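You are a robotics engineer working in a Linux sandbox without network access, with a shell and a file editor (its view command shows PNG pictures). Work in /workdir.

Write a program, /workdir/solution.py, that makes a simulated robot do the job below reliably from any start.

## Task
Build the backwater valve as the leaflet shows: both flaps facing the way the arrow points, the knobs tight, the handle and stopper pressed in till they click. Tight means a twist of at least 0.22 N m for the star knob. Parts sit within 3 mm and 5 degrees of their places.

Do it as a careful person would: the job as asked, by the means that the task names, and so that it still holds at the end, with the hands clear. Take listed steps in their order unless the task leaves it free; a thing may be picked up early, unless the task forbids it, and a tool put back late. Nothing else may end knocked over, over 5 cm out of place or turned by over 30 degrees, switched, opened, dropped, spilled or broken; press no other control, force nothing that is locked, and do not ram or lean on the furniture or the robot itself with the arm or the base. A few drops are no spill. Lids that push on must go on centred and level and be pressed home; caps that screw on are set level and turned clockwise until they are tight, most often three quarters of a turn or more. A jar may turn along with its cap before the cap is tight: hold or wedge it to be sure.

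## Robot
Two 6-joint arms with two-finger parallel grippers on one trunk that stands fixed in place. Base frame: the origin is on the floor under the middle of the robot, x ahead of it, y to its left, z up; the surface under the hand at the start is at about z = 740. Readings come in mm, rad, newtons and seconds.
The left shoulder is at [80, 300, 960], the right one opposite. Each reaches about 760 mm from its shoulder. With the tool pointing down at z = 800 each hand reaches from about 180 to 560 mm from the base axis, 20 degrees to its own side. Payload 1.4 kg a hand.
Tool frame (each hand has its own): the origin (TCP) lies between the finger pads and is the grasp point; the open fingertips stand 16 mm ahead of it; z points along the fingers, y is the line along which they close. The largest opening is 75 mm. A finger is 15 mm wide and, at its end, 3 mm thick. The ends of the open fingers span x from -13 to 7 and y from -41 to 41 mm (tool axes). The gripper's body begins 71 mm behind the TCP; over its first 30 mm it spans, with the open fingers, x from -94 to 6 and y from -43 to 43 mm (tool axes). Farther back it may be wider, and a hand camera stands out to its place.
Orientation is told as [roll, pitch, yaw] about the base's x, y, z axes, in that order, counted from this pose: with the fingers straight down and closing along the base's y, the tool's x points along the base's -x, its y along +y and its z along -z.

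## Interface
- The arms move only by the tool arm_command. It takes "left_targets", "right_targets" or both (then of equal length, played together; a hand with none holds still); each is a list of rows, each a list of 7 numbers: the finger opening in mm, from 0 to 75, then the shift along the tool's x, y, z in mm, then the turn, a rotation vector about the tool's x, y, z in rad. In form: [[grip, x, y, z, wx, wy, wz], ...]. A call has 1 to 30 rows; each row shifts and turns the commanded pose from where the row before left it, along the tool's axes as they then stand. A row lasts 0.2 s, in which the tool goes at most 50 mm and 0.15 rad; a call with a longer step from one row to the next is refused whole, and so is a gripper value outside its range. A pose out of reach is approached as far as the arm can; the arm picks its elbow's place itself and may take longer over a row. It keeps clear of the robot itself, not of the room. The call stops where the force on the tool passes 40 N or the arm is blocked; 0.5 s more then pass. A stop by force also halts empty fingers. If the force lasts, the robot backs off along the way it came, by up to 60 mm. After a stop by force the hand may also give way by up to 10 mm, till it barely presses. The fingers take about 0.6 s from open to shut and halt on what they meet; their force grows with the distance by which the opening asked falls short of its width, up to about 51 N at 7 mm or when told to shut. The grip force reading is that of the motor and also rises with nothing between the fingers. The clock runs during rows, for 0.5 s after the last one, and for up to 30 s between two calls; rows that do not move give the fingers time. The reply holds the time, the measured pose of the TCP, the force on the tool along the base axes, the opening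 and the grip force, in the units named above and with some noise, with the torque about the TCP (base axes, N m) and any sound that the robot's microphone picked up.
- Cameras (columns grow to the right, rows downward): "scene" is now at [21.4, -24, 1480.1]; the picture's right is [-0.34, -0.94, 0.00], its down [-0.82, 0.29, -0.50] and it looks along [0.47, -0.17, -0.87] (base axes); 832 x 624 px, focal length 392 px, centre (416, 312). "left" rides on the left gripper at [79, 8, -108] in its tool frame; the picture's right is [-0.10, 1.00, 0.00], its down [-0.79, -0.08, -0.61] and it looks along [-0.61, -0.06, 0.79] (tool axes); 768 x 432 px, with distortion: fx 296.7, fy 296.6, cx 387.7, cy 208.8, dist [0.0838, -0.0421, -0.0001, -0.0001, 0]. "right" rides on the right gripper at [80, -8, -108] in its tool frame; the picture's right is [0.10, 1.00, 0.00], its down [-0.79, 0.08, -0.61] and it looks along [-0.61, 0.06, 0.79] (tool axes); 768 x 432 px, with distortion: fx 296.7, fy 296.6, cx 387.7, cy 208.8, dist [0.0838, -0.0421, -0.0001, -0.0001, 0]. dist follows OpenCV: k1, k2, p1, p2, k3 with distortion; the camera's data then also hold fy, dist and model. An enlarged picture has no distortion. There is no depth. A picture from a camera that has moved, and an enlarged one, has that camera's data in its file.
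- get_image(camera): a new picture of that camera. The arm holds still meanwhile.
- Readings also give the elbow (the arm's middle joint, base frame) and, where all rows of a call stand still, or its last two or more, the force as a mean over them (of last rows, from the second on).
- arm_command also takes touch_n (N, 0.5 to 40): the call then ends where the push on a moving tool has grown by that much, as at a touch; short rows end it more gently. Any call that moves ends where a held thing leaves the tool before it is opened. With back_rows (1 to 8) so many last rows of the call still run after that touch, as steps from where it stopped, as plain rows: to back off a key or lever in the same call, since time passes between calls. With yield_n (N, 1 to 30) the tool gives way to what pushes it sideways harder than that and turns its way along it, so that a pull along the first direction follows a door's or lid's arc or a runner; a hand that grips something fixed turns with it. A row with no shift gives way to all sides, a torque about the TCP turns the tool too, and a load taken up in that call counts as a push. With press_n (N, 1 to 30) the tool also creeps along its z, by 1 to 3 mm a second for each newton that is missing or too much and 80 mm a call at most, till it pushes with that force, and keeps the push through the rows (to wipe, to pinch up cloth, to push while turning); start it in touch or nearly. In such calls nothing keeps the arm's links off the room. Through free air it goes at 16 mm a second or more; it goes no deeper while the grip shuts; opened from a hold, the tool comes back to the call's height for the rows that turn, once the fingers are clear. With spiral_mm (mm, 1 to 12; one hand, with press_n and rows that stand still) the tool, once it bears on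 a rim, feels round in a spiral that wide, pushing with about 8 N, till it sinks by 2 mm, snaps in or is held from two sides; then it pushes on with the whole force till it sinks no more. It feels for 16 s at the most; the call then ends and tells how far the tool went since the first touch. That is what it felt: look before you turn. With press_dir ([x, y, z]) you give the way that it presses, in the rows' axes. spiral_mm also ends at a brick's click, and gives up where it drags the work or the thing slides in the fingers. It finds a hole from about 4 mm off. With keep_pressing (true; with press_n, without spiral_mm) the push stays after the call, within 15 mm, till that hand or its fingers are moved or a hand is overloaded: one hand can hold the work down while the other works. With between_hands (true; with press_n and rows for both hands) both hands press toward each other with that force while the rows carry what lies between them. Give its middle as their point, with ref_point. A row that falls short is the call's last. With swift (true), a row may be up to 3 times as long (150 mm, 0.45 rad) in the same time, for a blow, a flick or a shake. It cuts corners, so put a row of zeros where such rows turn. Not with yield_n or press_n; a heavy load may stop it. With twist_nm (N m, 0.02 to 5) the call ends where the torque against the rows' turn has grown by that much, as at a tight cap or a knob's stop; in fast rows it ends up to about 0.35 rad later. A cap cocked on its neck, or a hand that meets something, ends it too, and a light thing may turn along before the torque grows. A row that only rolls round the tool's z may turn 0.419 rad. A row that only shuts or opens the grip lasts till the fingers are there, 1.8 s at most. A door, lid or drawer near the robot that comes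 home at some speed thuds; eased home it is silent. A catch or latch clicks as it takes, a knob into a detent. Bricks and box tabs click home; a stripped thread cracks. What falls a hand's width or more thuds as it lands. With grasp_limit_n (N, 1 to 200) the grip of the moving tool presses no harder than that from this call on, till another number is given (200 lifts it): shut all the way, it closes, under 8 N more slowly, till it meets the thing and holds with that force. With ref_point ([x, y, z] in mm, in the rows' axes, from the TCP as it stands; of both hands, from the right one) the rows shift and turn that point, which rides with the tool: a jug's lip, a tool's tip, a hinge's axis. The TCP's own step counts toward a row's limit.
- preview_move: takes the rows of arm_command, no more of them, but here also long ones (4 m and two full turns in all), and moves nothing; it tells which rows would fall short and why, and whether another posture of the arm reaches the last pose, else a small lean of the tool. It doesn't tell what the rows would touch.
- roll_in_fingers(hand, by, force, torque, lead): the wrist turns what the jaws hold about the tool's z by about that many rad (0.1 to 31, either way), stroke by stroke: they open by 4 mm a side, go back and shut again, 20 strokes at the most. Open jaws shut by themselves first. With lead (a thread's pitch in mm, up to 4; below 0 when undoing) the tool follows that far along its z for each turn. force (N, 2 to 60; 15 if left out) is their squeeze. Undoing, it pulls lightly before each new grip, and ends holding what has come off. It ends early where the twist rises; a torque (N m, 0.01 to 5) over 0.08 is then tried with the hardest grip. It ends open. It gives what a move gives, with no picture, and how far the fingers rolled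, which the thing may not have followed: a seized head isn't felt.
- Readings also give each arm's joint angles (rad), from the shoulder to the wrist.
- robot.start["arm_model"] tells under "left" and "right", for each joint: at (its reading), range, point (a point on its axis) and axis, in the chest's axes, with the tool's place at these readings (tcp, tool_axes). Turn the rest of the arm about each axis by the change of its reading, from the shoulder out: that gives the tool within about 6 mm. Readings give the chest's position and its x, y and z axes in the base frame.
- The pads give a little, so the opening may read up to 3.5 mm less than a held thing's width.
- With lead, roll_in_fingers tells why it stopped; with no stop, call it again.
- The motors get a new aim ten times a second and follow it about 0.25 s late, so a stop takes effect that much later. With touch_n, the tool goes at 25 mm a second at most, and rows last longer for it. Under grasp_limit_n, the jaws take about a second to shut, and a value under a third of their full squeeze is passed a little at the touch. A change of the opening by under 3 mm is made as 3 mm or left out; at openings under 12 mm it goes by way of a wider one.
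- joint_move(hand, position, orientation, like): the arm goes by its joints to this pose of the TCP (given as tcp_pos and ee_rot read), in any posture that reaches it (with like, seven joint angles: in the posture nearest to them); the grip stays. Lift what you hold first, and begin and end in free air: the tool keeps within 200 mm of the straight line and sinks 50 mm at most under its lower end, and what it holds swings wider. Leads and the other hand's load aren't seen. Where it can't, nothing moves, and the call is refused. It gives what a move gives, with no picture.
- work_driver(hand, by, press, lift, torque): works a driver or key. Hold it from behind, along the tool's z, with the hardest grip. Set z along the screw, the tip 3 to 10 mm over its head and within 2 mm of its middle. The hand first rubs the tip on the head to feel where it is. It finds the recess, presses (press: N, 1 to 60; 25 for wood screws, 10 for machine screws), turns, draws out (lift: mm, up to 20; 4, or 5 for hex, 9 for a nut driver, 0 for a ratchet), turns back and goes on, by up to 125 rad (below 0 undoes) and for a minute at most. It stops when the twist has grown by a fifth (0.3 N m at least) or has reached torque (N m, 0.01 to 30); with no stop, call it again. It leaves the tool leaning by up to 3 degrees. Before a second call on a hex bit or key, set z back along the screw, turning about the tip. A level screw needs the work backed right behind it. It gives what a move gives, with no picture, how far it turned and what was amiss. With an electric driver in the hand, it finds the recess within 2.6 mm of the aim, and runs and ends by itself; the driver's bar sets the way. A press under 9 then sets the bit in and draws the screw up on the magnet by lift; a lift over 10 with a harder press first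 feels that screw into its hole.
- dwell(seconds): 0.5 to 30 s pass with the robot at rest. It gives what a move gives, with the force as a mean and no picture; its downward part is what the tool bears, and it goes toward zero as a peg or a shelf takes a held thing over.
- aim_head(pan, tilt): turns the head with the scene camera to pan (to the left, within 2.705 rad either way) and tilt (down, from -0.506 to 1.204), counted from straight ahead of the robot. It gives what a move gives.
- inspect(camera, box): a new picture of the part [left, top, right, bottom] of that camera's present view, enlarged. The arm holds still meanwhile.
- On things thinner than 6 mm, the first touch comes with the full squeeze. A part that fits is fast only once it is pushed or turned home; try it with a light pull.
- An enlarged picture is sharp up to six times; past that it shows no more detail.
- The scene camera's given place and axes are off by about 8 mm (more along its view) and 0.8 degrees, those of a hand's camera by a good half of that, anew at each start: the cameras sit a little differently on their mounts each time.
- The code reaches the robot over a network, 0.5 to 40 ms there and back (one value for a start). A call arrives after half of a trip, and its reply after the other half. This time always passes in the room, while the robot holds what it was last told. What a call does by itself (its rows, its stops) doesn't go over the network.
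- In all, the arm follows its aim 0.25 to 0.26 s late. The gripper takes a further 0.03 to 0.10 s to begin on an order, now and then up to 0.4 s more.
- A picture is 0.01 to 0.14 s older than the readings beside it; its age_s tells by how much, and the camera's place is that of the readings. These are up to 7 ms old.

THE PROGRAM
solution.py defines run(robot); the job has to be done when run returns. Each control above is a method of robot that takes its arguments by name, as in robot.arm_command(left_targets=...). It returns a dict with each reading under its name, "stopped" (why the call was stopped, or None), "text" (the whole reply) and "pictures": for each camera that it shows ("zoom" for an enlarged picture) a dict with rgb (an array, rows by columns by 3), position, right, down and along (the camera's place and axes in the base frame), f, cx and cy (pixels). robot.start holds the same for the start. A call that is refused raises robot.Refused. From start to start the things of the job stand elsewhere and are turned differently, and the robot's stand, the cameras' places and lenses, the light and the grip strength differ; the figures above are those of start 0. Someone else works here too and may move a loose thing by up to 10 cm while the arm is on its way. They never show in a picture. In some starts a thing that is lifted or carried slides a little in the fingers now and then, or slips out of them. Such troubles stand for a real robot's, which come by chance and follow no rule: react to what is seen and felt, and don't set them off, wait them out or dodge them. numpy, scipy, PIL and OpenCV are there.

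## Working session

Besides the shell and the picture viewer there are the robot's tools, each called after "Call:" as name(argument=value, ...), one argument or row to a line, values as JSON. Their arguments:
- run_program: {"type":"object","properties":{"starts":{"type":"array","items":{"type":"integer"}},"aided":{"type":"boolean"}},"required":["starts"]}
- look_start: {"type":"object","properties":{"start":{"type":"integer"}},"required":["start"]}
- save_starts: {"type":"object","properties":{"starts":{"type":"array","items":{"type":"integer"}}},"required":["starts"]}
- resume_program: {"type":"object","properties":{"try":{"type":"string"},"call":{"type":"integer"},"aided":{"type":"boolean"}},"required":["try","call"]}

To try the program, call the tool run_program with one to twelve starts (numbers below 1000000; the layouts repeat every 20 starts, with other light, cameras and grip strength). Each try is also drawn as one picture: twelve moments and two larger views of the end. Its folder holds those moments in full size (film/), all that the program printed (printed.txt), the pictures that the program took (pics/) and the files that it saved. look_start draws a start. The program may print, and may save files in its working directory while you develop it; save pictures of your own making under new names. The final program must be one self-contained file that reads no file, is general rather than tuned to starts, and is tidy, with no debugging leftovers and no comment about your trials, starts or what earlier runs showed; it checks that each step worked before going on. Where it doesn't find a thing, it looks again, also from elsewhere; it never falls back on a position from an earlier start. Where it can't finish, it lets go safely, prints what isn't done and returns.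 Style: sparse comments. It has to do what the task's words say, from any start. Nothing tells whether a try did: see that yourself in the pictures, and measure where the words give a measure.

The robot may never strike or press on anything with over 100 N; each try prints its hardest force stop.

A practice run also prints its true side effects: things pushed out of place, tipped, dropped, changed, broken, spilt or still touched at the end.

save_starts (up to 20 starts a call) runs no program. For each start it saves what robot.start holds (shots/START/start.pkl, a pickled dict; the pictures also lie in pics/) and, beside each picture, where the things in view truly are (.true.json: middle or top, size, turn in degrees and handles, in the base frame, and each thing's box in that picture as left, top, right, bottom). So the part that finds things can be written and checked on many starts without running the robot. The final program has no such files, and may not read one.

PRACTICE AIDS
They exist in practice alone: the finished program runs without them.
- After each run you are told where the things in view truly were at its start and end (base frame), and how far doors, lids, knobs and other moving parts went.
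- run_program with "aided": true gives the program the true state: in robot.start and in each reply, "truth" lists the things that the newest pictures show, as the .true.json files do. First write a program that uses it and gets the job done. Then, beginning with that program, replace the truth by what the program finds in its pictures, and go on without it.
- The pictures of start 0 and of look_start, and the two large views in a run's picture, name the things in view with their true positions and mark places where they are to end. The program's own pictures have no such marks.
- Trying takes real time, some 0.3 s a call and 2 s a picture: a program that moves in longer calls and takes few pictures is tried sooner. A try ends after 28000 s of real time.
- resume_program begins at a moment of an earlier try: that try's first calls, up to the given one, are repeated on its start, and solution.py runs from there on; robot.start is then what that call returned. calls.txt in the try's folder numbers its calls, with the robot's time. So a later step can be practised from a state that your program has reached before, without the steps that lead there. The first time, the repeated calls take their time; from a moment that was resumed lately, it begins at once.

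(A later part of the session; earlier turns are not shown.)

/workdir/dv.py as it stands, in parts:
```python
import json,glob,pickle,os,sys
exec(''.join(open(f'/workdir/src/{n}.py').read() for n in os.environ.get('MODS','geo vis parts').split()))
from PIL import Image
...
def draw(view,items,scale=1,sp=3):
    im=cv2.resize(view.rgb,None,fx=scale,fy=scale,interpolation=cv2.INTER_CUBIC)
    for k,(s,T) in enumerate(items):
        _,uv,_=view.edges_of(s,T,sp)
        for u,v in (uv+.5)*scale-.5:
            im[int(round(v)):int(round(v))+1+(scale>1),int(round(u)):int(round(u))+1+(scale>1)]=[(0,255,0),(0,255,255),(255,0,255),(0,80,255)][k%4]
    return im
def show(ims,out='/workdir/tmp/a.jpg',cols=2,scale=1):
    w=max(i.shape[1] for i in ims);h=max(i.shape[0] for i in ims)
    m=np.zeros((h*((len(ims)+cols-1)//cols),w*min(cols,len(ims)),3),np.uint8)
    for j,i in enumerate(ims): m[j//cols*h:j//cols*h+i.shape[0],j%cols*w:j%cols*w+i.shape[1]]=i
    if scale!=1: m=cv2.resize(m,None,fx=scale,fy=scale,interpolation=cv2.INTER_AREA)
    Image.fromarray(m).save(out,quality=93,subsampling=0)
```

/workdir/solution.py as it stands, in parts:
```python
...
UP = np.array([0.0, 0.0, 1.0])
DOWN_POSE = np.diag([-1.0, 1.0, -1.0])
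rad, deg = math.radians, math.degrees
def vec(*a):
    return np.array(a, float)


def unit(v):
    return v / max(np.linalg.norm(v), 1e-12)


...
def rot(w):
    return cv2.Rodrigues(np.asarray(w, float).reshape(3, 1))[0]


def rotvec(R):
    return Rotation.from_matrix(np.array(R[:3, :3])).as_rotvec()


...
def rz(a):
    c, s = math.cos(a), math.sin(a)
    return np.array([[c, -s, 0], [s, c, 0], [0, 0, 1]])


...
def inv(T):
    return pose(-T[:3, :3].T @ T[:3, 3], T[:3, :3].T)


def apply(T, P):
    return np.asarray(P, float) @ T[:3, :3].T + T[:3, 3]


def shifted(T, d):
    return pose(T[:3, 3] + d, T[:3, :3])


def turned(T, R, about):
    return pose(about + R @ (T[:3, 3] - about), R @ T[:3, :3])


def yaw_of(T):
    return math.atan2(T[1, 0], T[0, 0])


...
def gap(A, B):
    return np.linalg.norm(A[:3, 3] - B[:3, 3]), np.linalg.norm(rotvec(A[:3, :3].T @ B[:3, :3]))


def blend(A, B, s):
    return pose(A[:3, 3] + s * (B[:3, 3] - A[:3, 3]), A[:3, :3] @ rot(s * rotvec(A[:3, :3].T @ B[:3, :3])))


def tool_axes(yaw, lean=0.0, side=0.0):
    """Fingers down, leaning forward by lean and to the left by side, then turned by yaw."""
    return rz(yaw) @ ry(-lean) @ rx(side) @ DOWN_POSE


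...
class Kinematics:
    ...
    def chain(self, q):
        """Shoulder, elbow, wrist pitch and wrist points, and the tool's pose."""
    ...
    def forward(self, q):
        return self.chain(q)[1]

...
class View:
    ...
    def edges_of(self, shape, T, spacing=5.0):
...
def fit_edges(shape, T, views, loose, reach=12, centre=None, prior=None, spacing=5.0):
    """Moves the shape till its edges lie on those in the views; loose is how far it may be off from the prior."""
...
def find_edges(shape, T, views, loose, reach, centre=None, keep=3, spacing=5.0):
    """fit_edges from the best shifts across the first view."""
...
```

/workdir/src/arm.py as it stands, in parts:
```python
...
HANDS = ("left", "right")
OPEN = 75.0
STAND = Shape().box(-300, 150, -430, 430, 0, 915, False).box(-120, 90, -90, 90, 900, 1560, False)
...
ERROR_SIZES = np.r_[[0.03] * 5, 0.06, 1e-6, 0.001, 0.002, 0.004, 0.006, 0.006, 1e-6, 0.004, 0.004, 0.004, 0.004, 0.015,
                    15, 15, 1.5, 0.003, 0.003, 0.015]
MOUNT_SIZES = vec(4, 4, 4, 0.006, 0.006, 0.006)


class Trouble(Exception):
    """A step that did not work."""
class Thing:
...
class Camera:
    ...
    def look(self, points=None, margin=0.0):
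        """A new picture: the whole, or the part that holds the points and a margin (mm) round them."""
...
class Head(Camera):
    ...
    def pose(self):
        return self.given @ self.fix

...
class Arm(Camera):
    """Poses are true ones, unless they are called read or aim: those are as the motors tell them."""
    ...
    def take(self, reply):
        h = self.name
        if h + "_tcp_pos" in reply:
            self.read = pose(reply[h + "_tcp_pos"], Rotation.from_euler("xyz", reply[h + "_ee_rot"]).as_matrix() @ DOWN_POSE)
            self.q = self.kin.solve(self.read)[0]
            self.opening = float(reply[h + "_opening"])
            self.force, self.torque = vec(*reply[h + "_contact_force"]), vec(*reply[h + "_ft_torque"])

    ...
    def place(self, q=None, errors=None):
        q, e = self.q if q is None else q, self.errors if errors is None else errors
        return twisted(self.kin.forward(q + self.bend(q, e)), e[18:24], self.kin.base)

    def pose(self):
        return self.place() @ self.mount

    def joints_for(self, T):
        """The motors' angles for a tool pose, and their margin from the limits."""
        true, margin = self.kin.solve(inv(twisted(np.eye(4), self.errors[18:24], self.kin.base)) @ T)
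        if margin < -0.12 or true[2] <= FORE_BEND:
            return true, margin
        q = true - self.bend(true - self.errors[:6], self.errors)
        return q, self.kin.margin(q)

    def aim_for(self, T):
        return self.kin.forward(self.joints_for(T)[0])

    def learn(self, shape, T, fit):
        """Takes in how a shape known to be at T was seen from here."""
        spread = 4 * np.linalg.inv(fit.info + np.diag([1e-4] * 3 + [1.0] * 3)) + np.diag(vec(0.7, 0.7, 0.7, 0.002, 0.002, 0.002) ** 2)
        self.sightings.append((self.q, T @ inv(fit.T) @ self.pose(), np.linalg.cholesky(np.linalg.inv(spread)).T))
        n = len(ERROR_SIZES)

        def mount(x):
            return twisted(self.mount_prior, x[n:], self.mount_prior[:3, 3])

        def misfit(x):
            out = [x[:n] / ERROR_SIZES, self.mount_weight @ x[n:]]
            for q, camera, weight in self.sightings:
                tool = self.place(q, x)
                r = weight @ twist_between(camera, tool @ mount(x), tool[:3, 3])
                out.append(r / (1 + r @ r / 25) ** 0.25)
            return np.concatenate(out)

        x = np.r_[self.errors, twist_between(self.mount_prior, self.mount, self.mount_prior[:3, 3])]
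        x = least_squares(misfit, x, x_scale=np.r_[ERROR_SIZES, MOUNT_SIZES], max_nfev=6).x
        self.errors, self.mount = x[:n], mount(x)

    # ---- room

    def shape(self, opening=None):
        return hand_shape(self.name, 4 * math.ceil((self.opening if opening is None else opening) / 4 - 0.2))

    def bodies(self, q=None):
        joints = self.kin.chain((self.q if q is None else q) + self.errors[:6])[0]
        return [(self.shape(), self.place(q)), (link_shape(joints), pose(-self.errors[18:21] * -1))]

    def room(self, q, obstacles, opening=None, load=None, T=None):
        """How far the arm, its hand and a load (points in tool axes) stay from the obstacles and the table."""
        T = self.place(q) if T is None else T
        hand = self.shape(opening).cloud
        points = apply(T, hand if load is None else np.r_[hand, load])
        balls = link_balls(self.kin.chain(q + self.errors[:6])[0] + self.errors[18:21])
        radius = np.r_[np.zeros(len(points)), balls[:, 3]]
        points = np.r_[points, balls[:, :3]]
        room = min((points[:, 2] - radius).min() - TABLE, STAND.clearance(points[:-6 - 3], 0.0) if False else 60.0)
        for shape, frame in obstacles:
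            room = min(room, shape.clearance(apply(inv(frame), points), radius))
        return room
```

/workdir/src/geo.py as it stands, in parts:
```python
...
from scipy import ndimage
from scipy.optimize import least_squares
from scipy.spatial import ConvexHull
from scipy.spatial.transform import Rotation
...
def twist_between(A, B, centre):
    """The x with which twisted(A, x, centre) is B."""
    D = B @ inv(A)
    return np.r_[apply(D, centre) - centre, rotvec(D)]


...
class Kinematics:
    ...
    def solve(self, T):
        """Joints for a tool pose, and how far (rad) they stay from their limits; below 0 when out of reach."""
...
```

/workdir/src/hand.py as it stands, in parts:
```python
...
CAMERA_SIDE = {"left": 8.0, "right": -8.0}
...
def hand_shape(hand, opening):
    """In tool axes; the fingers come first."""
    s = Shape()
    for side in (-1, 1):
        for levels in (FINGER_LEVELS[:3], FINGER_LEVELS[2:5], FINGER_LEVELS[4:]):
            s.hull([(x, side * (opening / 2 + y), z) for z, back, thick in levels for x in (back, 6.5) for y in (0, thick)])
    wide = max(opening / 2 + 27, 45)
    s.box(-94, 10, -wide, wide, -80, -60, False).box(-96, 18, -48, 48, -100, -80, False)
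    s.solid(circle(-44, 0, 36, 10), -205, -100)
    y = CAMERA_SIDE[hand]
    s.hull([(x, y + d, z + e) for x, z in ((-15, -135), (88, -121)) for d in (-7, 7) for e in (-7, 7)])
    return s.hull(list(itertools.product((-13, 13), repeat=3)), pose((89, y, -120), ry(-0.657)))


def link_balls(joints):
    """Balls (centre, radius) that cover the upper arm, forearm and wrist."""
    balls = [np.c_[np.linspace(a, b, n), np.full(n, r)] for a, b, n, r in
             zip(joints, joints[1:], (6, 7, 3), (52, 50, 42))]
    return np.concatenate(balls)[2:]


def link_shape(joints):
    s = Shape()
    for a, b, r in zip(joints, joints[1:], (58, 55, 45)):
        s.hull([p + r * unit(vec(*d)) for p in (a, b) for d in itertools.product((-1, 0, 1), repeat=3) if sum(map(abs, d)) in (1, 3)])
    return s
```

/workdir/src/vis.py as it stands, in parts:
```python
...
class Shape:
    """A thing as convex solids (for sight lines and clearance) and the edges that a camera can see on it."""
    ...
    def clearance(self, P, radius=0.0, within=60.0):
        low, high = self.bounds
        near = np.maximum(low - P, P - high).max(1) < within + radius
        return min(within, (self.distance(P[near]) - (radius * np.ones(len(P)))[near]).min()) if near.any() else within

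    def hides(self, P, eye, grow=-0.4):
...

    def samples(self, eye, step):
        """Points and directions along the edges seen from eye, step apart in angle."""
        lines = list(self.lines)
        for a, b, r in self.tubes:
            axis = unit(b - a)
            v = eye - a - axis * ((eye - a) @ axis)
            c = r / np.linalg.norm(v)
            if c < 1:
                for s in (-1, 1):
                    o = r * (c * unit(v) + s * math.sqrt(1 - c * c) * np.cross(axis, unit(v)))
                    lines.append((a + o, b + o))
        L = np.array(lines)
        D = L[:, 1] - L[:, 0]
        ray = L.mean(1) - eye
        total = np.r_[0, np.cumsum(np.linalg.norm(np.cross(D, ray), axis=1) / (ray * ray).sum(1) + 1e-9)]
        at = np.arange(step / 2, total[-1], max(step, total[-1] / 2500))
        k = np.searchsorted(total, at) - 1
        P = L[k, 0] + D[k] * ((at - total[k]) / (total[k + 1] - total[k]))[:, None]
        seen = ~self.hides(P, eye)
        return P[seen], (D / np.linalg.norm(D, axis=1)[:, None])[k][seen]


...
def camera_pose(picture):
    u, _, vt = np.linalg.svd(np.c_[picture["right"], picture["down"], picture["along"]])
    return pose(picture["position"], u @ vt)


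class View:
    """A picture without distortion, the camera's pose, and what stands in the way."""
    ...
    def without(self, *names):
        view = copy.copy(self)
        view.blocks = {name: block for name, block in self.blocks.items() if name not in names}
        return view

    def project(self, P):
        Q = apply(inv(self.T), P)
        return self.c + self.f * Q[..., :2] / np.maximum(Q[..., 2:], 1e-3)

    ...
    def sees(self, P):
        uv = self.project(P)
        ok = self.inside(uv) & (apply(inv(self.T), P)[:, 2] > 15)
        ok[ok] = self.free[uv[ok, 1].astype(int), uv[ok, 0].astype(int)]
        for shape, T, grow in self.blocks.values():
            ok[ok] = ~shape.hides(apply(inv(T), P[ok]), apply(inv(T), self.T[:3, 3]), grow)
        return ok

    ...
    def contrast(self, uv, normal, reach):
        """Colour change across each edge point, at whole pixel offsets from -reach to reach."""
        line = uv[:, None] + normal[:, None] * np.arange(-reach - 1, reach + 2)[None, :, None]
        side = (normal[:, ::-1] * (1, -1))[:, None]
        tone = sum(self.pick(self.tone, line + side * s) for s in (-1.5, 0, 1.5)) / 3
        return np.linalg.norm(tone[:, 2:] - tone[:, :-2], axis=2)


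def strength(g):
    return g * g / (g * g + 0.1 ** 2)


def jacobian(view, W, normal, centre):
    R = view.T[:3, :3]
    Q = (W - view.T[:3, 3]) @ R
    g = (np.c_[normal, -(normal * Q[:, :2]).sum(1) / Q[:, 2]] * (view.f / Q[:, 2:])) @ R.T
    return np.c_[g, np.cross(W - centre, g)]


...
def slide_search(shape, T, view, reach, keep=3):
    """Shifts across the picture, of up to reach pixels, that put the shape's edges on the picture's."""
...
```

```bash
cd /workdir && python3 - <<'E'
s=open('src/arm.py').read()
a=s.index("    # ---- room")
s=s[:a]+'''    # ---- room

    def shape(self, opening=None, camera=True):
        opening = self.opening if opening is None else opening
        return hand_shape(self.name if camera else None, 2 * round(opening / 2))

    def links(self, q):
        return self.kin.chain(q + self.errors[:6])[0] + self.errors[18:21]

    def bodies(self, q=None, opening=None):
        q = self.q if q is None else q
        return [(self.shape(opening), self.place(q)), (link_shape(self.links(q)), np.eye(4))]

    def room(self, q, obstacles, opening=None, load=None):
        """How far the arm, its hand and a load (points in tool axes) stay from the obstacles and the table."""
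        hand, balls = self.shape(opening).cloud, link_balls(self.links(q))
        points = np.r_[apply(self.place(q), hand if load is None else np.r_[hand, load]), balls[:, :3]]
        radius = np.r_[np.zeros(len(points) - len(balls)), balls[:, 3]]
        return min([(points[:, 2] - radius).min() - TABLE] +
                   [shape.clearance(apply(inv(T), points), radius) for shape, T in obstacles])

    def route(self, goal, want):
        """Corners of a path in joint angles that keeps clear of everything."""
        obstacles = self.cell.obstacles(self)
        load = apply(self.grasp, self.held.shape.cloud) if self.held else None
        ends = [(q, self.room(q, obstacles, None, load) - 1.5) for q in (self.q, goal)]

        def length(a, b):
            return np.linalg.norm((b - a) * LEVERS)

        def free(a, b):
            done, total = 0.0, length(a, b) + 1e-6
            while done < total + 10:
                q = a + (b - a) * min(1.0, done / total)
                spare = self.room(q, obstacles, None, load) - min(want, *(r + 0.2 * length(q, e) for e, r in ends))
                if spare < 0:
                    return False
                done += spare + 10
            return True

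        if free(self.q, goal):
            return [self.q, goal]
        trees, found = ([[self.q]], [[goal]]), []
        for k in range(600):
            tree, other = trees[k % 2], trees[1 - k % 2]
            branch = tree[int(self.cell.rng.random() ** 2 * len(tree))]
            toward = (other[0][0] - branch[-1]) * self.cell.rng.uniform(0, 0.6) * (k % 3 > 0)
            step = (self.cell.rng.normal(size=6) * 0.18 + vec(0, -0.18, 0, 0, 0, 0)) * self.cell.rng.uniform(0.3, 1 + k / 200)
            q = np.clip(branch[-1] + toward + step, self.kin.low + 0.06, self.kin.high - 0.06)
            if free(branch[-1], q):
                tree.append(branch + [q])
                meet = min(other, key=lambda b: length(b[-1], q))
                if free(q, meet[-1]):
                    path = tree[-1] + meet[::-1]
                    found.append(path[::-1] if k % 2 else path)
            if len(found) >= 3 or found and k > 60:
                path = min(found, key=lambda p: sum(map(length, p, p[1:])))
                for i in range(len(path) - 2, 0, -1):
                    if free(path[i - 1], path[i + 1]):
                        del path[i]
                return path
        raise Trouble(f"no clear way for the {self.name} arm")

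    # ---- moving

    def rows(self, aims):
        steps = [inv(a) @ b for a, b in zip([self.aim] + aims, aims)]
        return [[float(v) for v in (self.grip, *D[:3, 3], *rotvec(D))] for D in steps]

    def send(self, aims, **options):
        """Returns why the move was cut short, if it was."""
        for k in range(0, len(aims), 30):
            part = aims[k:k + 30]
            reply = self.cell.call("arm_command", **{self.name + "_targets": self.rows(part)}, **options)
            self.aim = self.read if reply["stopped"] or "out of reach" in reply["text"] else part[-1]
            if reply["stopped"]:
                return reply["stopped"]

    def travel(self, goal, want=25.0):
        """To a tool pose or to joint angles, round what is in the way."""
        if goal.ndim == 2:
            goal, margin = self.joints_for(goal)
            if margin < 0:
                raise Trouble(f"out of the {self.name} arm's reach")
        path, aims = self.route(goal, want), []
        self.aim = self.read
        stride, swing = (28, 0.085) if self.held else (44, 0.13)
        for a, b in zip(path, path[1:]):
            n = 1
            while True:
                poses = [self.kin.forward(a + (b - a) * s * s * (3 - 2 * s)) for s in np.linspace(0, 1, n + 1)]
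                over = max(max(d / stride, t / swing) for d, t in map(gap, poses, poses[1:]))
                if over <= 1:
                    break
                n = max(n + 1, int(n * over))
            aims += poses[1:]
        stop = self.send(aims + aims[-1:])
        if stop:
            raise Trouble(f"the {self.name} arm was stopped on its way: {stop}")

    def glide(self, T, speed=80.0, **options):
        """In a straight line, at this speed (mm/s)."""
        goal = self.aim_for(T)
        d, a = gap(self.aim, goal)
        n = math.ceil(max(d / (0.2 * speed), a / min(0.12, 0.0012 * speed), 0.5))
        return self.send([blend(self.aim, goal, k / n) for k in range(1, n + 1)] + [goal], **options)

    def settle(self, T, within=0.5):
        """Takes out what the soft joints leave of a move."""
        goal = self.aim_for(T)
        for _ in range(4):
            d, a = gap(self.read, goal)
            if d < within and a < within / 80 or d > 25 or a > 0.12:
                break
            self.aim = self.read
            self.send([goal, goal])

    def fingers(self, opening, **options):
        self.grip = float(np.clip(opening, 0, OPEN))
        self.send([self.aim] * 3, **options)

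    def retire(self):
        if np.abs(self.q - self.rest).max() > 0.1:
            self.travel(self.rest)


class Cell:
    """The robot and what is known of the things round it."""

    def __init__(self, robot):
        self.robot, self.things, self.rng = robot, {}, np.random.default_rng(0)
        self.arms = [Arm(self, hand) for hand in HANDS]
        self.head = Head(self)

    def call(self, tool, **arguments):
        reply = getattr(self.robot, tool)(**arguments)
        for arm in self.arms:
            arm.take(reply)
            if arm.held:
                arm.held.T = arm.place() @ arm.grasp
        return reply

    def other(self, arm):
        return self.arms[arm is self.arms[0]]

    def obstacles(self, arm=None, without=()):
        """With an arm: what it has to keep clear of now. Without: what stands on the bench."""
        skip = [*without, *([arm.held] if arm else [a.held for a in self.arms])]
        found = [(STAND, np.eye(4))] + [(t.shape, t.T) for t in self.things.values() if t not in skip]
        return found + (self.other(arm).bodies() if arm else [])

    def blocks(self, camera):
        found = {t.name: (t.shape, t.T, 0.5) for t in self.things.values()}
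        for arm in self.arms:
            if arm.name == camera:
                found[arm.name] = (arm.shape(camera=False), arm.place(), 1.5)
            else:
                (hand, T), (links, _) = arm.bodies()
                found[arm.name], found[arm.name + " arm"] = (hand, T, 2.5), (links, np.eye(4), 0.0)
        return found
'''
s=s.replace("MOUNT_SIZES = vec(4, 4, 4, 0.006, 0.006, 0.006)\n","MOUNT_SIZES = vec(4, 4, 4, 0.006, 0.006, 0.006)\nLEVERS = vec(600, 600, 450, 300, 230, 170)\n")
open('src/arm.py','w').write(s)
s=open('src/hand.py').read()
s=s.replace('''    y = CAMERA_SIDE[hand]
''','''    if hand is None:
        return s
    y = CAMERA_SIDE[hand]
''').replace('"""In tool axes; the fingers come first."""','"""In tool axes; with no hand named, without the camera."""')
a=s.index("def link_balls");b=s.index("def link_shape")
s=s[:a]+'''def link_balls(joints):
    """Balls (centre, radius) that cover the forearm and wrist."""
    return np.r_[np.c_[np.linspace(joints[1], joints[2], 7), np.full(7, 50)],
                 np.c_[np.linspace(joints[2], joints[3], 3), np.full(3, 42)]]


'''+s[b:]
open('src/hand.py','w').write(s)
E
cat > src/cal.py <<'E'


# ---------------------------------------------------------------- getting the cameras and arms right

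class Bench(Cell):
    def anchor(self, T):
        """Fits the bolted body in the head's view and corrects that camera, so that the body is level at its height."""
        view = self.head.look(apply(T, np.concatenate(BODY.corners)), 25)
        fit = find_edges(BODY, T, [view], [30, 30, 15, 0.02, 0.02, 0.1], 40, level=True)
        fit = fit_edges(BODY, fit.T, [view], [30, 30, 30, 0.03, 0.03, 0.1], 8, spacing=3)
        if fit.support < 0.4:
            raise Trouble("the valve body is not clearly seen")
        level = turned(np.eye(4), rot(np.cross(fit.T[:3, 2], UP)), view.T[:3, 3])
        level[2, 3] += FLANGE - (level @ fit.T)[2, 3]
        self.head.fix = inv(self.head.given) @ level @ view.T
        self.body = self.things["body"] = Thing("body", BODY, pose((level @ fit.T)[:3, 3], rz(yaw_of(level @ fit.T))))
        return fit

    def body_views(self, arm, count):
        """Postures, as different as can be, from which the hand's camera sees the body."""
        obstacles, found = self.obstacles(arm), []
        middle = apply(self.body.T, (0, 0, -30))
        heading = math.atan2(*(middle - arm.kin.base)[1::-1])
        for _ in range(3000):
            u = self.rng.uniform(-1, 1, 6)
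            R = tool_axes(heading + 1.7 * u[0], 0.45 + 0.75 * u[1], 0.8 * u[2])
            ray = unit(arm.mount[:3, :3] @ vec(0.45 * u[3], -0.38 + 0.1 * u[4], 1))
            T = pose(middle - R @ (arm.mount[:3, 3] + ray * (340 + 70 * u[5])), R)
            q, margin = arm.joints_for(T)
            if margin > 0.12 and (R @ ray)[2] < -0.45 and arm.room(q, obstacles) > 55:
                found.append(q)
                if len(found) >= 80:
                    break
        chosen = [min(found, key=lambda q: abs(q[4]) + abs(q[5]))] if found else []
        while len(chosen) < min(count, len(found)):
            chosen.append(max(found, key=lambda q: min(np.linalg.norm((q - c) * vec(1, 1.5, 1.5, 1, 1, 0.6)) for c in chosen)))
        tour = chosen[:1]
        for _ in chosen[1:]:
            tour.append(min((q for q in chosen if not any(q is t for t in tour)), key=lambda q: np.abs(q - tour[-1]).max()))
        return tour

    def sight_body(self, arm, view, reach):
        """Corrects the arm's errors by how the body shows in its view."""
        view, T = view.without("body"), self.body.T
        loose = np.r_[[4 + reach / 8] * 3, [0.01 + reach / 1500] * 3]
        fit = find_edges(BODY, T, [view], loose, reach, centre=arm.place()[:3, 3])
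        if fit.support > 0.4 and fit.count > 100:
            fit = fit_edges(BODY, fit.T, [view], 3 * loose, 5, arm.place()[:3, 3], spacing=4)
            arm.learn(T, fit)
            return fit

    def calibrate(self, arm):
        for q in self.body_views(arm, 8):
            arm.travel(q, 50)
            known = len(arm.sightings)
            view = arm.look(apply(self.body.T, np.concatenate(BODY.corners)), 40 if known < 2 else 10)
            self.sight_body(arm, view, int(view.f * (0.16 if known < 1 else 0.09 if known < 3 else 0.05)))
        if len(arm.sightings) < 4:
            raise Trouble(f"the {arm.name} hand's camera does not make out the body")
E
sed -i 's/def learn(self, shape, T, fit):/def learn(self, T, fit):/' src/arm.py
cat > src/dev.py <<'E'


# ================================================================ DEV ONLY
import pickle, os, time, traceback
np.set_printoptions(precision=2, suppress=True, linewidth=190)
SAVED = {}
def truth_things(reply):
    out = {}
    t = reply.get("truth") or []
    if isinstance(t, dict): t = t.get("things", [])
    for e in t: out.setdefault(e["name"], []).append(e)
    return out
def body_from_block(b):
    y = rad(b['yaw']); return pose(vec(*b['centre'][:2], 886) + rz(y + math.pi / 2) @ vec(157.5, 250, 0), rz(y))
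def keep(tag, view, **kw):
    k = len(SAVED); SAVED[k] = tag
    v = copy.copy(view); v.tone = None; v.blocks = {}
    pickle.dump(dict(tag=tag, rgb=view.rgb, T=view.T, f=view.f, c=view.c, **kw), open(f"v{k:03d}_{tag}.pkl", "wb"))
def overlay(name, view, items, sp=4):
    im = view.rgb.copy()
    for k, (s, T) in enumerate(items):
        _, uv, _ = view.edges_of(s, T, sp)
        for u, v in uv: im[int(round(v)), int(round(u))] = [(0, 255, 0), (0, 255, 255), (255, 0, 255)][k % 3]
    cv2.imwrite(f"{name}.jpg", im[..., ::-1], [cv2.IMWRITE_JPEG_QUALITY, 93])
def fmt(x): return np.r_[x[:3], np.degrees(x[3:])]
E
cat > tmp/e1.py <<'E'

def run(robot):
    c = Bench(robot); TR = truth_things(robot.start); print({k: len(v) for k, v in TR.items()})
    t0 = time.time()
    for a in c.arms:
        a.glide(shifted(a.place(), vec(-40, 0, 130)), 200)
    for a in c.arms:
        a.retire()
    Bt = body_from_block(TR['lever block'][0])
    fit = c.anchor(Bt); print('anchor', fit.support, fmt(twist_between(Bt, c.body.T, Bt[:3, 3])), fmt(twist_between(Bt, fit.T, Bt[:3, 3])))
    W = c.body.T @ inv(Bt)
    def P(t, z): return W @ pose((*t['centre'][:2], z), rz(rad(t['yaw'])))
    for n, s, z in (('steel flap gate', GATE, 750), ('black flap gate', GATE, 750), ('backwater valve lid', LID, 740), ('lid gasket', GASKET, 756), ('lever block', BLOCK, 740)):
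        c.things[n] = Thing(n, s, P(TR[n][0], z))
    for a in c.arms:
        s = a.kin.sign
        a.travel(pose((330, -420 * s, 900), tool_axes(-0.6 * s, 0.0)))
        for g in (75, 40, 12):
            a.fingers(g); v = a.look(np.array([apply(a.place(), p) for p in ((0, -g / 2 - 8, 18), (0, g / 2 + 8, 18), (5, -g / 2 - 12, -30), (5, g / 2 + 12, -30))]), 8)
            keep('tips', v, tool=a.place(), g=a.opening, h=a.name)
        a.fingers(75)
        old = c.sight_body
        def sb(arm, view, reach):
            f = old(arm, view, reach)
            print(arm.name, reach, None if f is None else ('%.2f %d' % (f.support, f.count), fmt(twist_between(c.body.T, f.T, f.centre))), 'cpu %.1f' % time.process_time())
            if f: keep('cal', view, q=arm.q, h=arm.name, fitT=f.T, info=f.info, B=c.body.T)
            return f
        c.sight_body = sb; c.calibrate(a); c.sight_body = old
        print(np.degrees(a.errors[:18]).reshape(3, 6), fmt(a.errors[18:]), fmt(twist_between(a.mount_prior, a.mount, a.mount[:3, 3])))
        def close(tag, p, views, size):
            heading = math.atan2(*(p - a.kin.base)[1::-1]); n = 0
            for dy, lean, dist in views:
                for dd in (0, .3, -.3, .6, -.6):
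                    R = tool_axes(heading + dy + dd, lean); T = pose(p - R @ vec(18, 0, dist), R); q, m = a.joints_for(T)
                    if m > .05 and a.room(q, c.obstacles(a)) > 28:
                        a.travel(q); v = a.look(p, size); keep(tag, v, p=p, q=a.q, h=a.name); n += 1; break
            print(tag, n)
        V = [(0, -.3, 75), (0, .3, 75), (.9, .6, 85), (-.9, .6, 85), (0, .62, 120)]
        if a.name == 'right':
            for n, z, size in (('star knob', 755, 25), ('test stopper', 757, 25), ('locking handle', 755, 42)):
                t = min(TR[n], key=lambda t: abs(t['centre'][1] + 200)); print(t); close(n.split()[1], P(t, z)[:3, 3], V, size)
            close('lid', c.things['backwater valve lid'].T[:3, 3] + (0, 0, 15), [(0, -.2, 130), (0, .4, 130), (.9, .5, 130), (-.9, .5, 130)], 90)
            close('body', c.body.T[:3, 3], [(0, .1, 130), (.7, .5, 130), (-.5, .5, 130)], 100)
            close('stud', apply(c.body.T, (97, -77, 10)), [(0, .7, 80), (.5, .9, 80)], 20)
        else:
            close('gate', c.things['steel flap gate'].T[:3, 3] + (0, 0, 80), [(0, .7, 150), (.9, .6, 130), (-.9, .6, 130), (.5, .2, 120), (1.3, .5, 130)], 95)
            close('gasket', c.things['lid gasket'].T[:3, 3], [(0, 0, 170), (.6, .5, 170)], 120)
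        a.retire()
    print('real', time.time() - t0)
E
cat > build.sh <<'E'
#!/bin/bash
# build.sh "mods" [extra file]
cd /workdir; : > solution.py
for m in $1; do cat src/$m.py >> solution.py; done
[ -n "$2" ] && cat $2 >> solution.py
python3 -m py_compile solution.py && wc -l solution.py
E
chmod +x build.sh; ./build.sh "geo vis parts hand arm cal dev" tmp/e1.py
```

```text
1009 solution.py
```

Call:
run_program(
  starts=[2],
  aided=true,
)

```text
start 2: the program ran to its end; ended at 166 s after 96 calls; force stops 0; side effects: none; picture: runs/005_start2/film.png
truly, at the start (base frame, mm): steel flap gate middle [567.0, 204.0, 815.0], turned -178.0 degrees; black flap gate middle [637.0, 206.0, 815.0], turned -178.0 degrees; lid gasket middle [404.0, 229.0, 757.0], turned -90.0 degrees; backwater valve lid middle [600.0, -415.0, 758.0], turned 85.0 degrees; star knob middle [350.0, 65.0, 753.0], turned 76.0 degrees; star knob middle [357.0, -31.0, 753.0], turned 53.0 degrees; star knob middle [398.0, -177.0, 753.0], turned 10.0 degrees; star knob middle [416.0, 48.0, 753.0], turned -129.0 degrees; locking handle middle [481.0, -221.0, 752.0], turned -95.0 degrees; test stopper middle [434.0, -75.0, 756.0], turned -91.0 degrees; lever block middle [415.0, -290.0, 757.0], turned -90.0 degrees; gasket rest middle [404.0, 229.0, 748.0], turned -90.0 degrees; gate rack middle [607.0, 205.0, 762.0], turned 2.0 degrees
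truly, at the end (base frame, mm): steel flap gate middle [567.0, 204.0, 815.0], turned -178.0 degrees; black flap gate middle [637.0, 206.0, 815.0], turned -178.0 degrees; lid gasket middle [404.0, 229.0, 757.0], turned -90.0 degrees; backwater valve lid middle [600.0, -415.0, 758.0], turned 85.0 degrees; star knob middle [350.0, 65.0, 753.0], turned 76.0 degrees; star knob middle [357.0, -31.0, 753.0], turned 53.0 degrees; star knob middle [398.0, -177.0, 753.0], turned 10.0 degrees; star knob middle [416.0, 48.0, 753.0], turned -129.0 degrees; locking handle middle [481.0, -221.0, 752.0], turned -95.0 degrees; test stopper middle [434.0, -75.0, 756.0], turned -91.0 degrees
{'steel flap gate': 1, 'black flap gate': 1, 'lid gasket': 1, 'backwater valve lid': 1, 'star knob': 4, 'locking handle': 1, 'test stopper': 1, 'lever block': 1, 'gasket rest': 1, 'gate rack': 1}
anchor 0.7638730122942283 [-3.91  2.44  0.    0.    0.    0.69] [-5.95 -5.71  1.89 -0.78  0.2   0.69]
left 66 ('0.75 538', array([-0.14, -6.84,  4.46, -2.34,  1.25,  2.65])) cpu 1.7
left 55 ('0.73 583', array([-3.54,  0.17, -0.58, -0.93,  2.87,  2.1 ])) cpu 2.0
left 45 ('0.69 560', array([-2.92,  1.42,  0.63, -0.41,  2.67,  1.84])) cpu 2.2
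left 27 ('0.78 613', array([-1.09,  7.33, -1.06, -1.59,  0.75,  2.84])) cpu 2.5
left 29 ('0.75 666', array([-0.79,  6.75, -2.77, -1.84,  2.05,  2.88])) cpu 2.8
left 30 ('0.76 728', array([ 6.47, -7.78,  8.03, -1.79, -0.02,  3.08])) cpu 3.1
left 23 ('0.77 512', array([ 8.73, -3.27,  7.57, -1.56,  0.69,  2.86])) cpu 3.4
left 32 ('0.78 687', array([ 9.12, -3.92,  9.42, -2.25,  0.64,  3.03])) cpu 3.7
[[-0.  0.  0. -0.  0.  0.]
 [-0.  0.  0. -0.  0. -0.]
 [-0.  0.  0. -0.  0. -0.]] [-0.  0. -0.  0. -0. -0.] [ 0.  0.  0. -0. -0.  0.]
gate 4
gasket 2
right 88 ('0.74 654', array([ 4.08, -3.49,  0.85, -0.23,  1.7 , -2.82])) cpu 4.7
right 43 ('0.83 577', array([ 6.3 ,  0.24,  5.26, -0.4 ,  0.47, -2.87])) cpu 4.9
right 51 ('0.73 636', array([ 3.85, -0.58,  1.36,  0.04,  1.68, -2.79])) cpu 5.3
right 33 ('0.75 615', array([ 3.9 , -0.48, -0.05,  0.09,  2.56, -2.53])) cpu 5.6
right 34 ('0.77 604', array([ 1.75,  1.23,  0.87, -0.59,  2.88, -2.36])) cpu 5.9
right 26 ('0.71 777', array([ 4.21, -3.1 , -3.05,  0.06,  2.23, -2.98])) cpu 6.3
right 32 ('0.72 892', array([ 4.87, -7.51, -0.81, -0.54,  0.86, -3.18])) cpu 6.6
right 31 ('0.72 823', array([ 6.55, -9.37,  0.1 ,  0.27,  0.74, -2.78])) cpu 7.1
[[ 0. -0. -0. -0. -0. -0.]
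 [-0. -0. -0. -0.  0. -0.]
 [-0. -0. -0. -0.  0. -0.]] [-0.  0.  0. -0. -0.  0.] [ 0.  0. -0.  0.  0.  0.]
{'name': 'star knob', 'centre': [398.0, -177.0, 753.0], 'size': [37.0, 38.0, 26.0], 'yaw': 10.0, 'tilt': 0, 'foot_top_z': [740.0, 766.0]}
knob 3
{'name': 'test stopper', 'centre': [434.0, -75.0, 756.0], 'size': [35.0, 35.0, 32.0], 'yaw': -91.0, 'tilt': 0, 'foot_top_z': [740.0, 772.0]}
stopper 2
{'name': 'locking handle', 'centre': [481.0, -221.0, 752.0], 'size': [56.0, 22.0, 58.0], 'yaw': -95.0, 'tilt': 98, 'foot_top_z': [737.0, 767.0]}
handle 2
lid 3
body 2
stud 2
real 121.1657772064209
```

```bash
cd /workdir && python3 - <<'E'
s=open('src/arm.py').read()
s=s.replace('''        x = least_squares(misfit, x, x_scale=np.r_[ERROR_SIZES, MOUNT_SIZES], max_nfev=6).x
''','''        steps = np.diag(np.r_[ERROR_SIZES, MOUNT_SIZES]) / 100
        for _ in range(3):
            r = misfit(x)
            x = x - steps @ np.linalg.lstsq(np.array([misfit(x + d) - r for d in steps]).T, r, rcond=None)[0]
''')
open('src/arm.py','w').write(s)
s=open('src/geo.py').read()
s=s.replace("from scipy.optimize import least_squares\n","")
open('src/geo.py','w').write(s)
s=open('dv.py').read()
s=s.replace("'geo vis parts'","'geo vis parts hand arm'").replace("import json,glob,pickle,os,sys","import json,glob,pickle,os,sys,time\nfrom scipy.optimize import least_squares")
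s+='''
def kept(run,tag):
    out=[]
    for f in sorted(glob.glob(f'/workdir/runs/{run}*/v*_{tag}.pkl')):
        d=pickle.load(open(f,'rb'));d['view']=View(dict(rgb=d['rgb'],f=d['f'],cx=d['c'][0]+.5,cy=d['c'][1]+.5),d['T']);out.append(d)
    return out
def fmt(x): return np.r_[x[:3],np.degrees(x[3:])]
'''
open('dv.py','w').write(s)
E
cat > tmp/t.py <<'E'
exec(open('/workdir/dv.py').read())
show([d['rgb'] for t in ('knob','stopper','handle','stud') for d in kept('005',t)],cols=3,scale=.8)
E
python3 tmp/t.py
```

```text
(no output)
```

View /workdir/tmp/a.jpg

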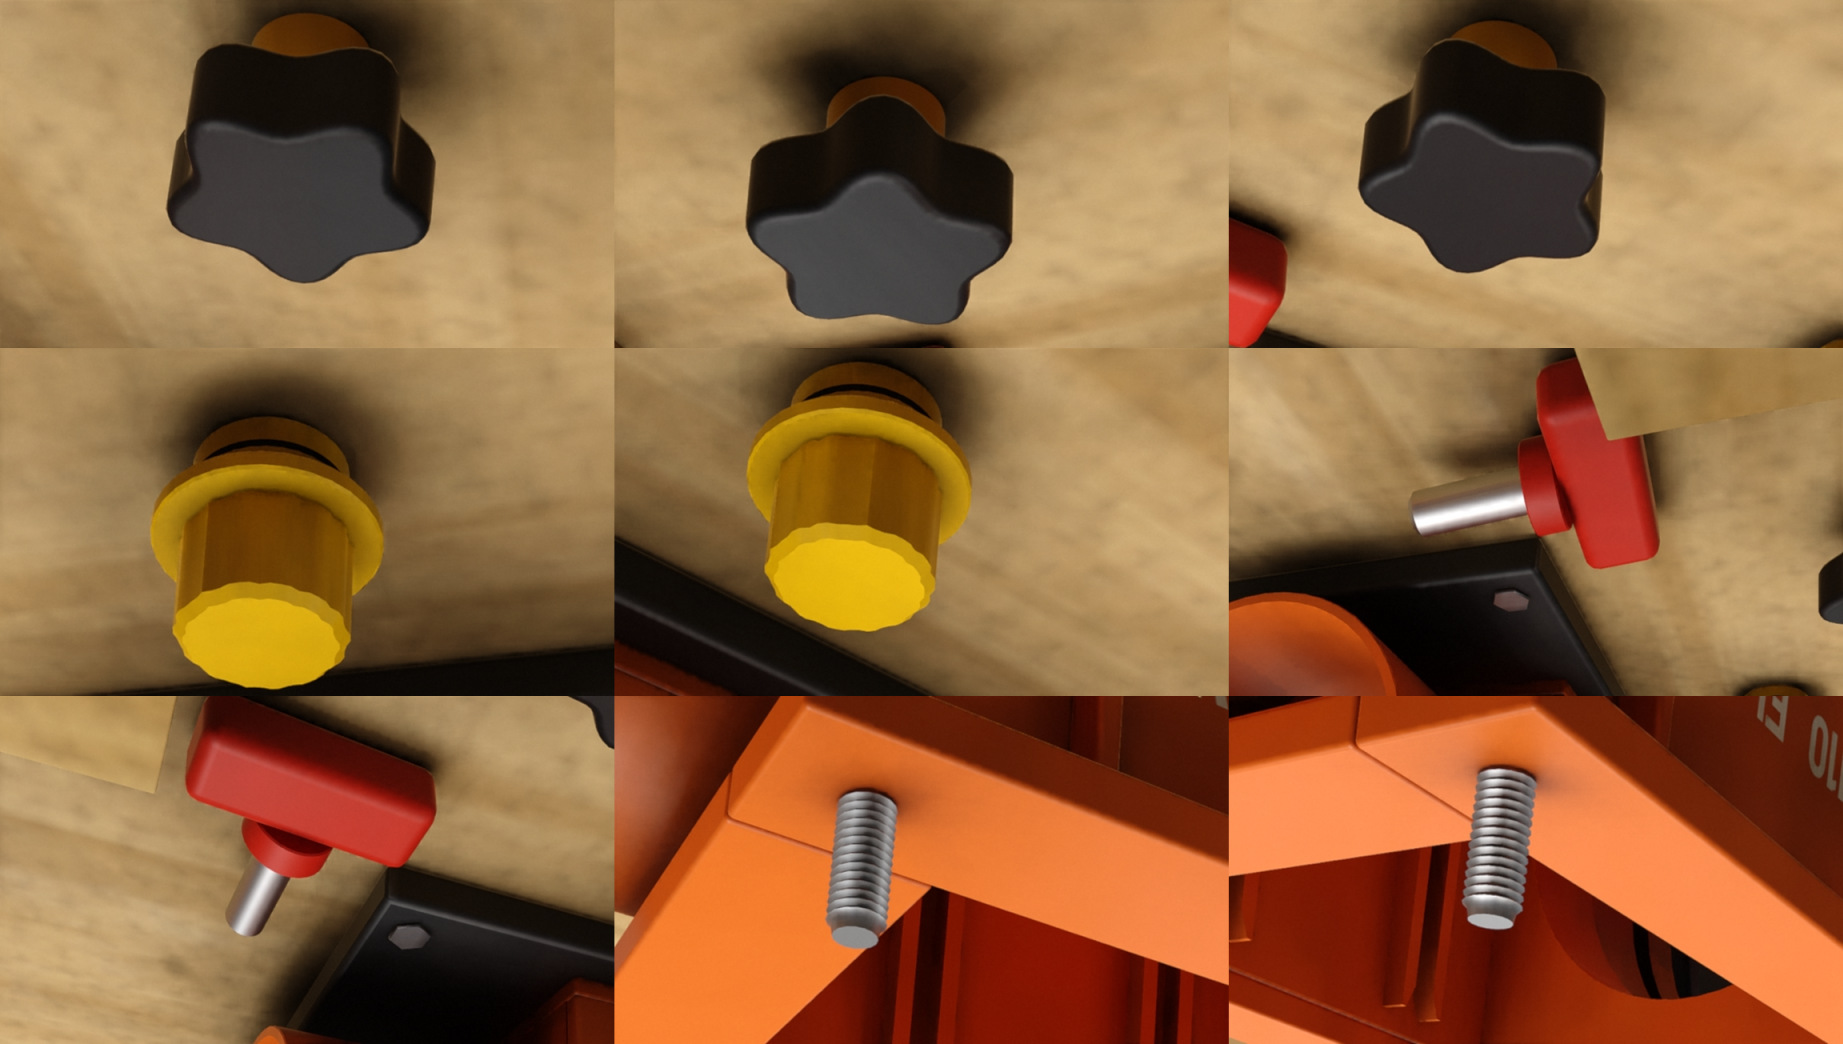

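```bash
cd /workdir && python3 - <<'E'
s=open('src/vis.py').read()
s=s.replace('''    def samples(self, eye, step):
        """Points and directions along the edges seen from eye, step apart in angle."""
        lines = list(self.lines)
''','''    def segments(self, eye):
        lines = list(self.lines)
''').replace('''        L = np.array(lines)
''','''        return np.array(lines)

    def samples(self, eye, step):
        """Points and directions along the edges seen from eye, step apart in angle."""
        L = self.segments(eye)
''')
open('src/vis.py','w').write(s)
s=open('dv.py').read()
s+='''
def refine(make,p0,sig,data,iters=4,reach=5,floor=.12,shared=None,quiet=False):
    """data: dicts view,T,prior,loose,centre(opt),arg(opt). Joint fit of shape parameters and poses."""
    p=np.array(p0,float);p0=p.copy();n=len(p)
    for it in range(iters):
        H=np.diag(1/np.array(sig,float)**2);b=H@(p0-p);rr=[];cache={}
        for d in data:
            v=d['view'];arg=d.get('arg',())
            if arg not in cache: cache[arg]=[make(p,*arg)]+[make(p+np.eye(n)[k]*.02,*arg) for k in range(n)]
            Ss=cache[arg];S=Ss[0];c=apply(d['T'],d.get('anchor',np.zeros(3)))
            f=fit_edges(S,d['T'],[v],d['loose'],reach if it else 2*reach,c,d['prior'],3);T=d['T']=f.T;d['support']=f.support;c=f.centre
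            eye=apply(inv(T),v.T[:3,3]);Ls=[s.segments(eye) for s in Ss];L=Ls[0]
            ln=np.linalg.norm(v.project(apply(T,L[:,1]))-v.project(apply(T,L[:,0])),axis=1).clip(0,2000);tot=np.r_[0,np.cumsum(ln+1e-9)];at=np.arange(1.5,tot[-1],3.)
            k=np.searchsorted(tot,at)-1;s=((at-tot[k])/(tot[k+1]-tot[k]))[:,None]
            pts=lambda L:L[k,0]*(1-s)+L[k,1]*s
            P=pts(L);ok=~S.hides(P,eye)&v.sees(apply(T,P));k,s=k[ok],s[ok];W=apply(T,pts(L));uv=v.project(W)
            if len(k)<10: continue
            t=v.project(W+.01*(L[k,1]-L[k,0])@T[:3,:3].T)-uv;t/=np.linalg.norm(t,axis=1)[:,None];nn=t[:,::-1]*(1,-1)
            g=v.contrast(uv,nn,reach+1);a,bb,cc=g[:,:-2],g[:,1:-1],g[:,2:]
            sc=np.where((bb>=a)&(bb>cc),bb,0)*np.exp(-.5*(np.arange(-reach,reach+1)/(.7*reach))**2);m=sc.argmax(1);i=np.arange(len(m))
            r=-(m-reach+.5*(a-cc)[i,m]/np.minimum((a-2*bb+cc)[i,m],-1e-6));w=(sc[i,m]>floor*.5)*strength(bb[i,m])/(1+(r/1.5)**2)/1.5**2
            Jp=np.array([((v.project(apply(T,pts(Lk)))-uv)*nn).sum(1)/.02 for Lk in Ls[1:]]).T;Jx=jacobian(v,W,nn,c)
            st=np.diag(1/np.array(d['loose'],float)**2);A=Jx.T@(w[:,None]*Jx)+st;Bm=Jp.T@(w[:,None]*Jx);gx=Jx.T@(w*r)-st@twist_between(T,d['prior'],c)
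            H+=Jp.T@(w[:,None]*Jp)-Bm@np.linalg.solve(A,Bm.T);b-=Jp.T@(w*r)-Bm@np.linalg.solve(A,gx);rr.append(r[w>.02])
        p=p+np.linalg.solve(H,b)
    if not quiet: print('mad %.2f'%np.median(abs(np.concatenate(rr))),'support',np.array([d['support'] for d in data][:12]),'\\n p',p,'\\n sd',np.sqrt(np.diag(np.linalg.inv(H))))
    return p
'''
open('dv.py','w').write(s)
E
cat > tmp/fing.py <<'E'
exec(open('/workdir/dv.py').read())
def readpose(r,h): return pose(r[h+'_tcp_pos'],Rotation.from_euler('xyz',r[h+'_ee_rot']).as_matrix()@DOWN_POSE)
ZI=np.array([14,8,0,-10,-20,-34.]);ZO=np.array([15,8,0,-10,-17,-26,-38.])
def shape(p,g):
    S=Shape();xi,to=p[:6],p[6:13]
    for s in (-1,1):
        S.path(np.c_[xi,np.full(6,s*g/2),ZI]);S.path(np.c_[np.r_[p[13]-.3,p[14]-.5,p[14],p[14],p[15],p[15],p[15]],s*(g/2+to),ZO])
        S.path([(p[13],s*(g/2+.3),16),(p[13],s*(g/2+1.7),16)])
    S.corners=[np.array([(0,0,0.)])]
    return S
p0=np.r_[[-4,-10,-17,-24,-31,-40],[2.2,2.8,3.5,5,6,9,13],4,6,7]
D=[];loose=[4,4,4,.006,.006,.006]
def add(v,g,M):
    S=shape(p0,g);best=None;c=M[:3,3]
    for _,dd in slide_search(S,np.eye(4),v,int(v.f*.07),3):
        sh=M[:3,:3]@np.r_[dd*120/v.f,0];f=fit_edges(S,pose(sh),[v],loose,12,c+sh,np.eye(4),2)
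        if best is None or f.support>best.support: best=f
    D.append(dict(view=v,T=best.T,prior=np.eye(4),loose=loose,anchor=c,arg=(g,)))
for d in kept('005','tips'):
    v=d['view'];v.T=inv(d['tool'])@v.T;add(v,round(d['g'],1),v.T)
for i in range(20):
    if i==7: continue
    st=pickle.load(open(f'shots/{i}/start.pkl','rb'))
    for h in ('left','right'):
        M=inv(readpose(st,h))@camera_pose(st['pictures'][h]);add(View(st['pictures'][h],M),75.,M)
p=refine(shape,p0,[3]*13+[2,.5,1],D,6,4)
E=np.array([fmt(twist_between(np.eye(4),inv(d['T']),d['anchor'])) for d in D]);print(E[:6],[d['arg'] for d in D[:6]])
for k in (0,1): print('mean',E[6+k::2].mean(0),'sd',E[6+k::2].std(0))
show([draw(d['view'],[(shape(p,*d['arg']),d['T'])],1,4) for d in D[:6]],cols=2)
E
python3 tmp/fing.py
```

```text
mad 0.20 support [0.96 0.87 0.52 0.96 0.91 0.55 0.97 0.9  0.96 0.96 0.91 0.93] 
 p [ -8.6  -14.35 -20.52 -25.97 -32.75 -41.75   2.54   3.03   4.19   5.97   6.44  10.24  15.25   5.22   6.41   8.21] 
 sd [0.51 0.47 0.41 0.41 0.43 0.44 0.11 0.07 0.07 0.07 0.12 0.13 0.13 0.38 0.35 0.36]
[[-1.83  5.74  1.46 -0.64 -0.46  0.4 ]
 [-2.75  3.36  0.82 -1.   -0.12 -0.57]
 [-8.68  5.39  4.95 -0.11  0.43  0.03]
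 [ 1.4   3.74  1.04  0.13 -0.07 -0.1 ]
 [-0.    4.59  0.56  0.28  0.32  0.18]
 [-2.88  3.55  2.28 -0.14  0.3   0.01]] [(75.1,), (40.1,), (11.9,), (75.1,), (40.1,), (11.9,)]
mean [ 0.5   0.7   0.05 -0.11 -0.01  0.12] sd [3.89 2.77 3.88 0.22 0.17 0.11]
mean [-0.73 -0.18  0.8   0.1  -0.01 -0.12] sd [3.29 2.36 4.23 0.19 0.16 0.1 ]
```

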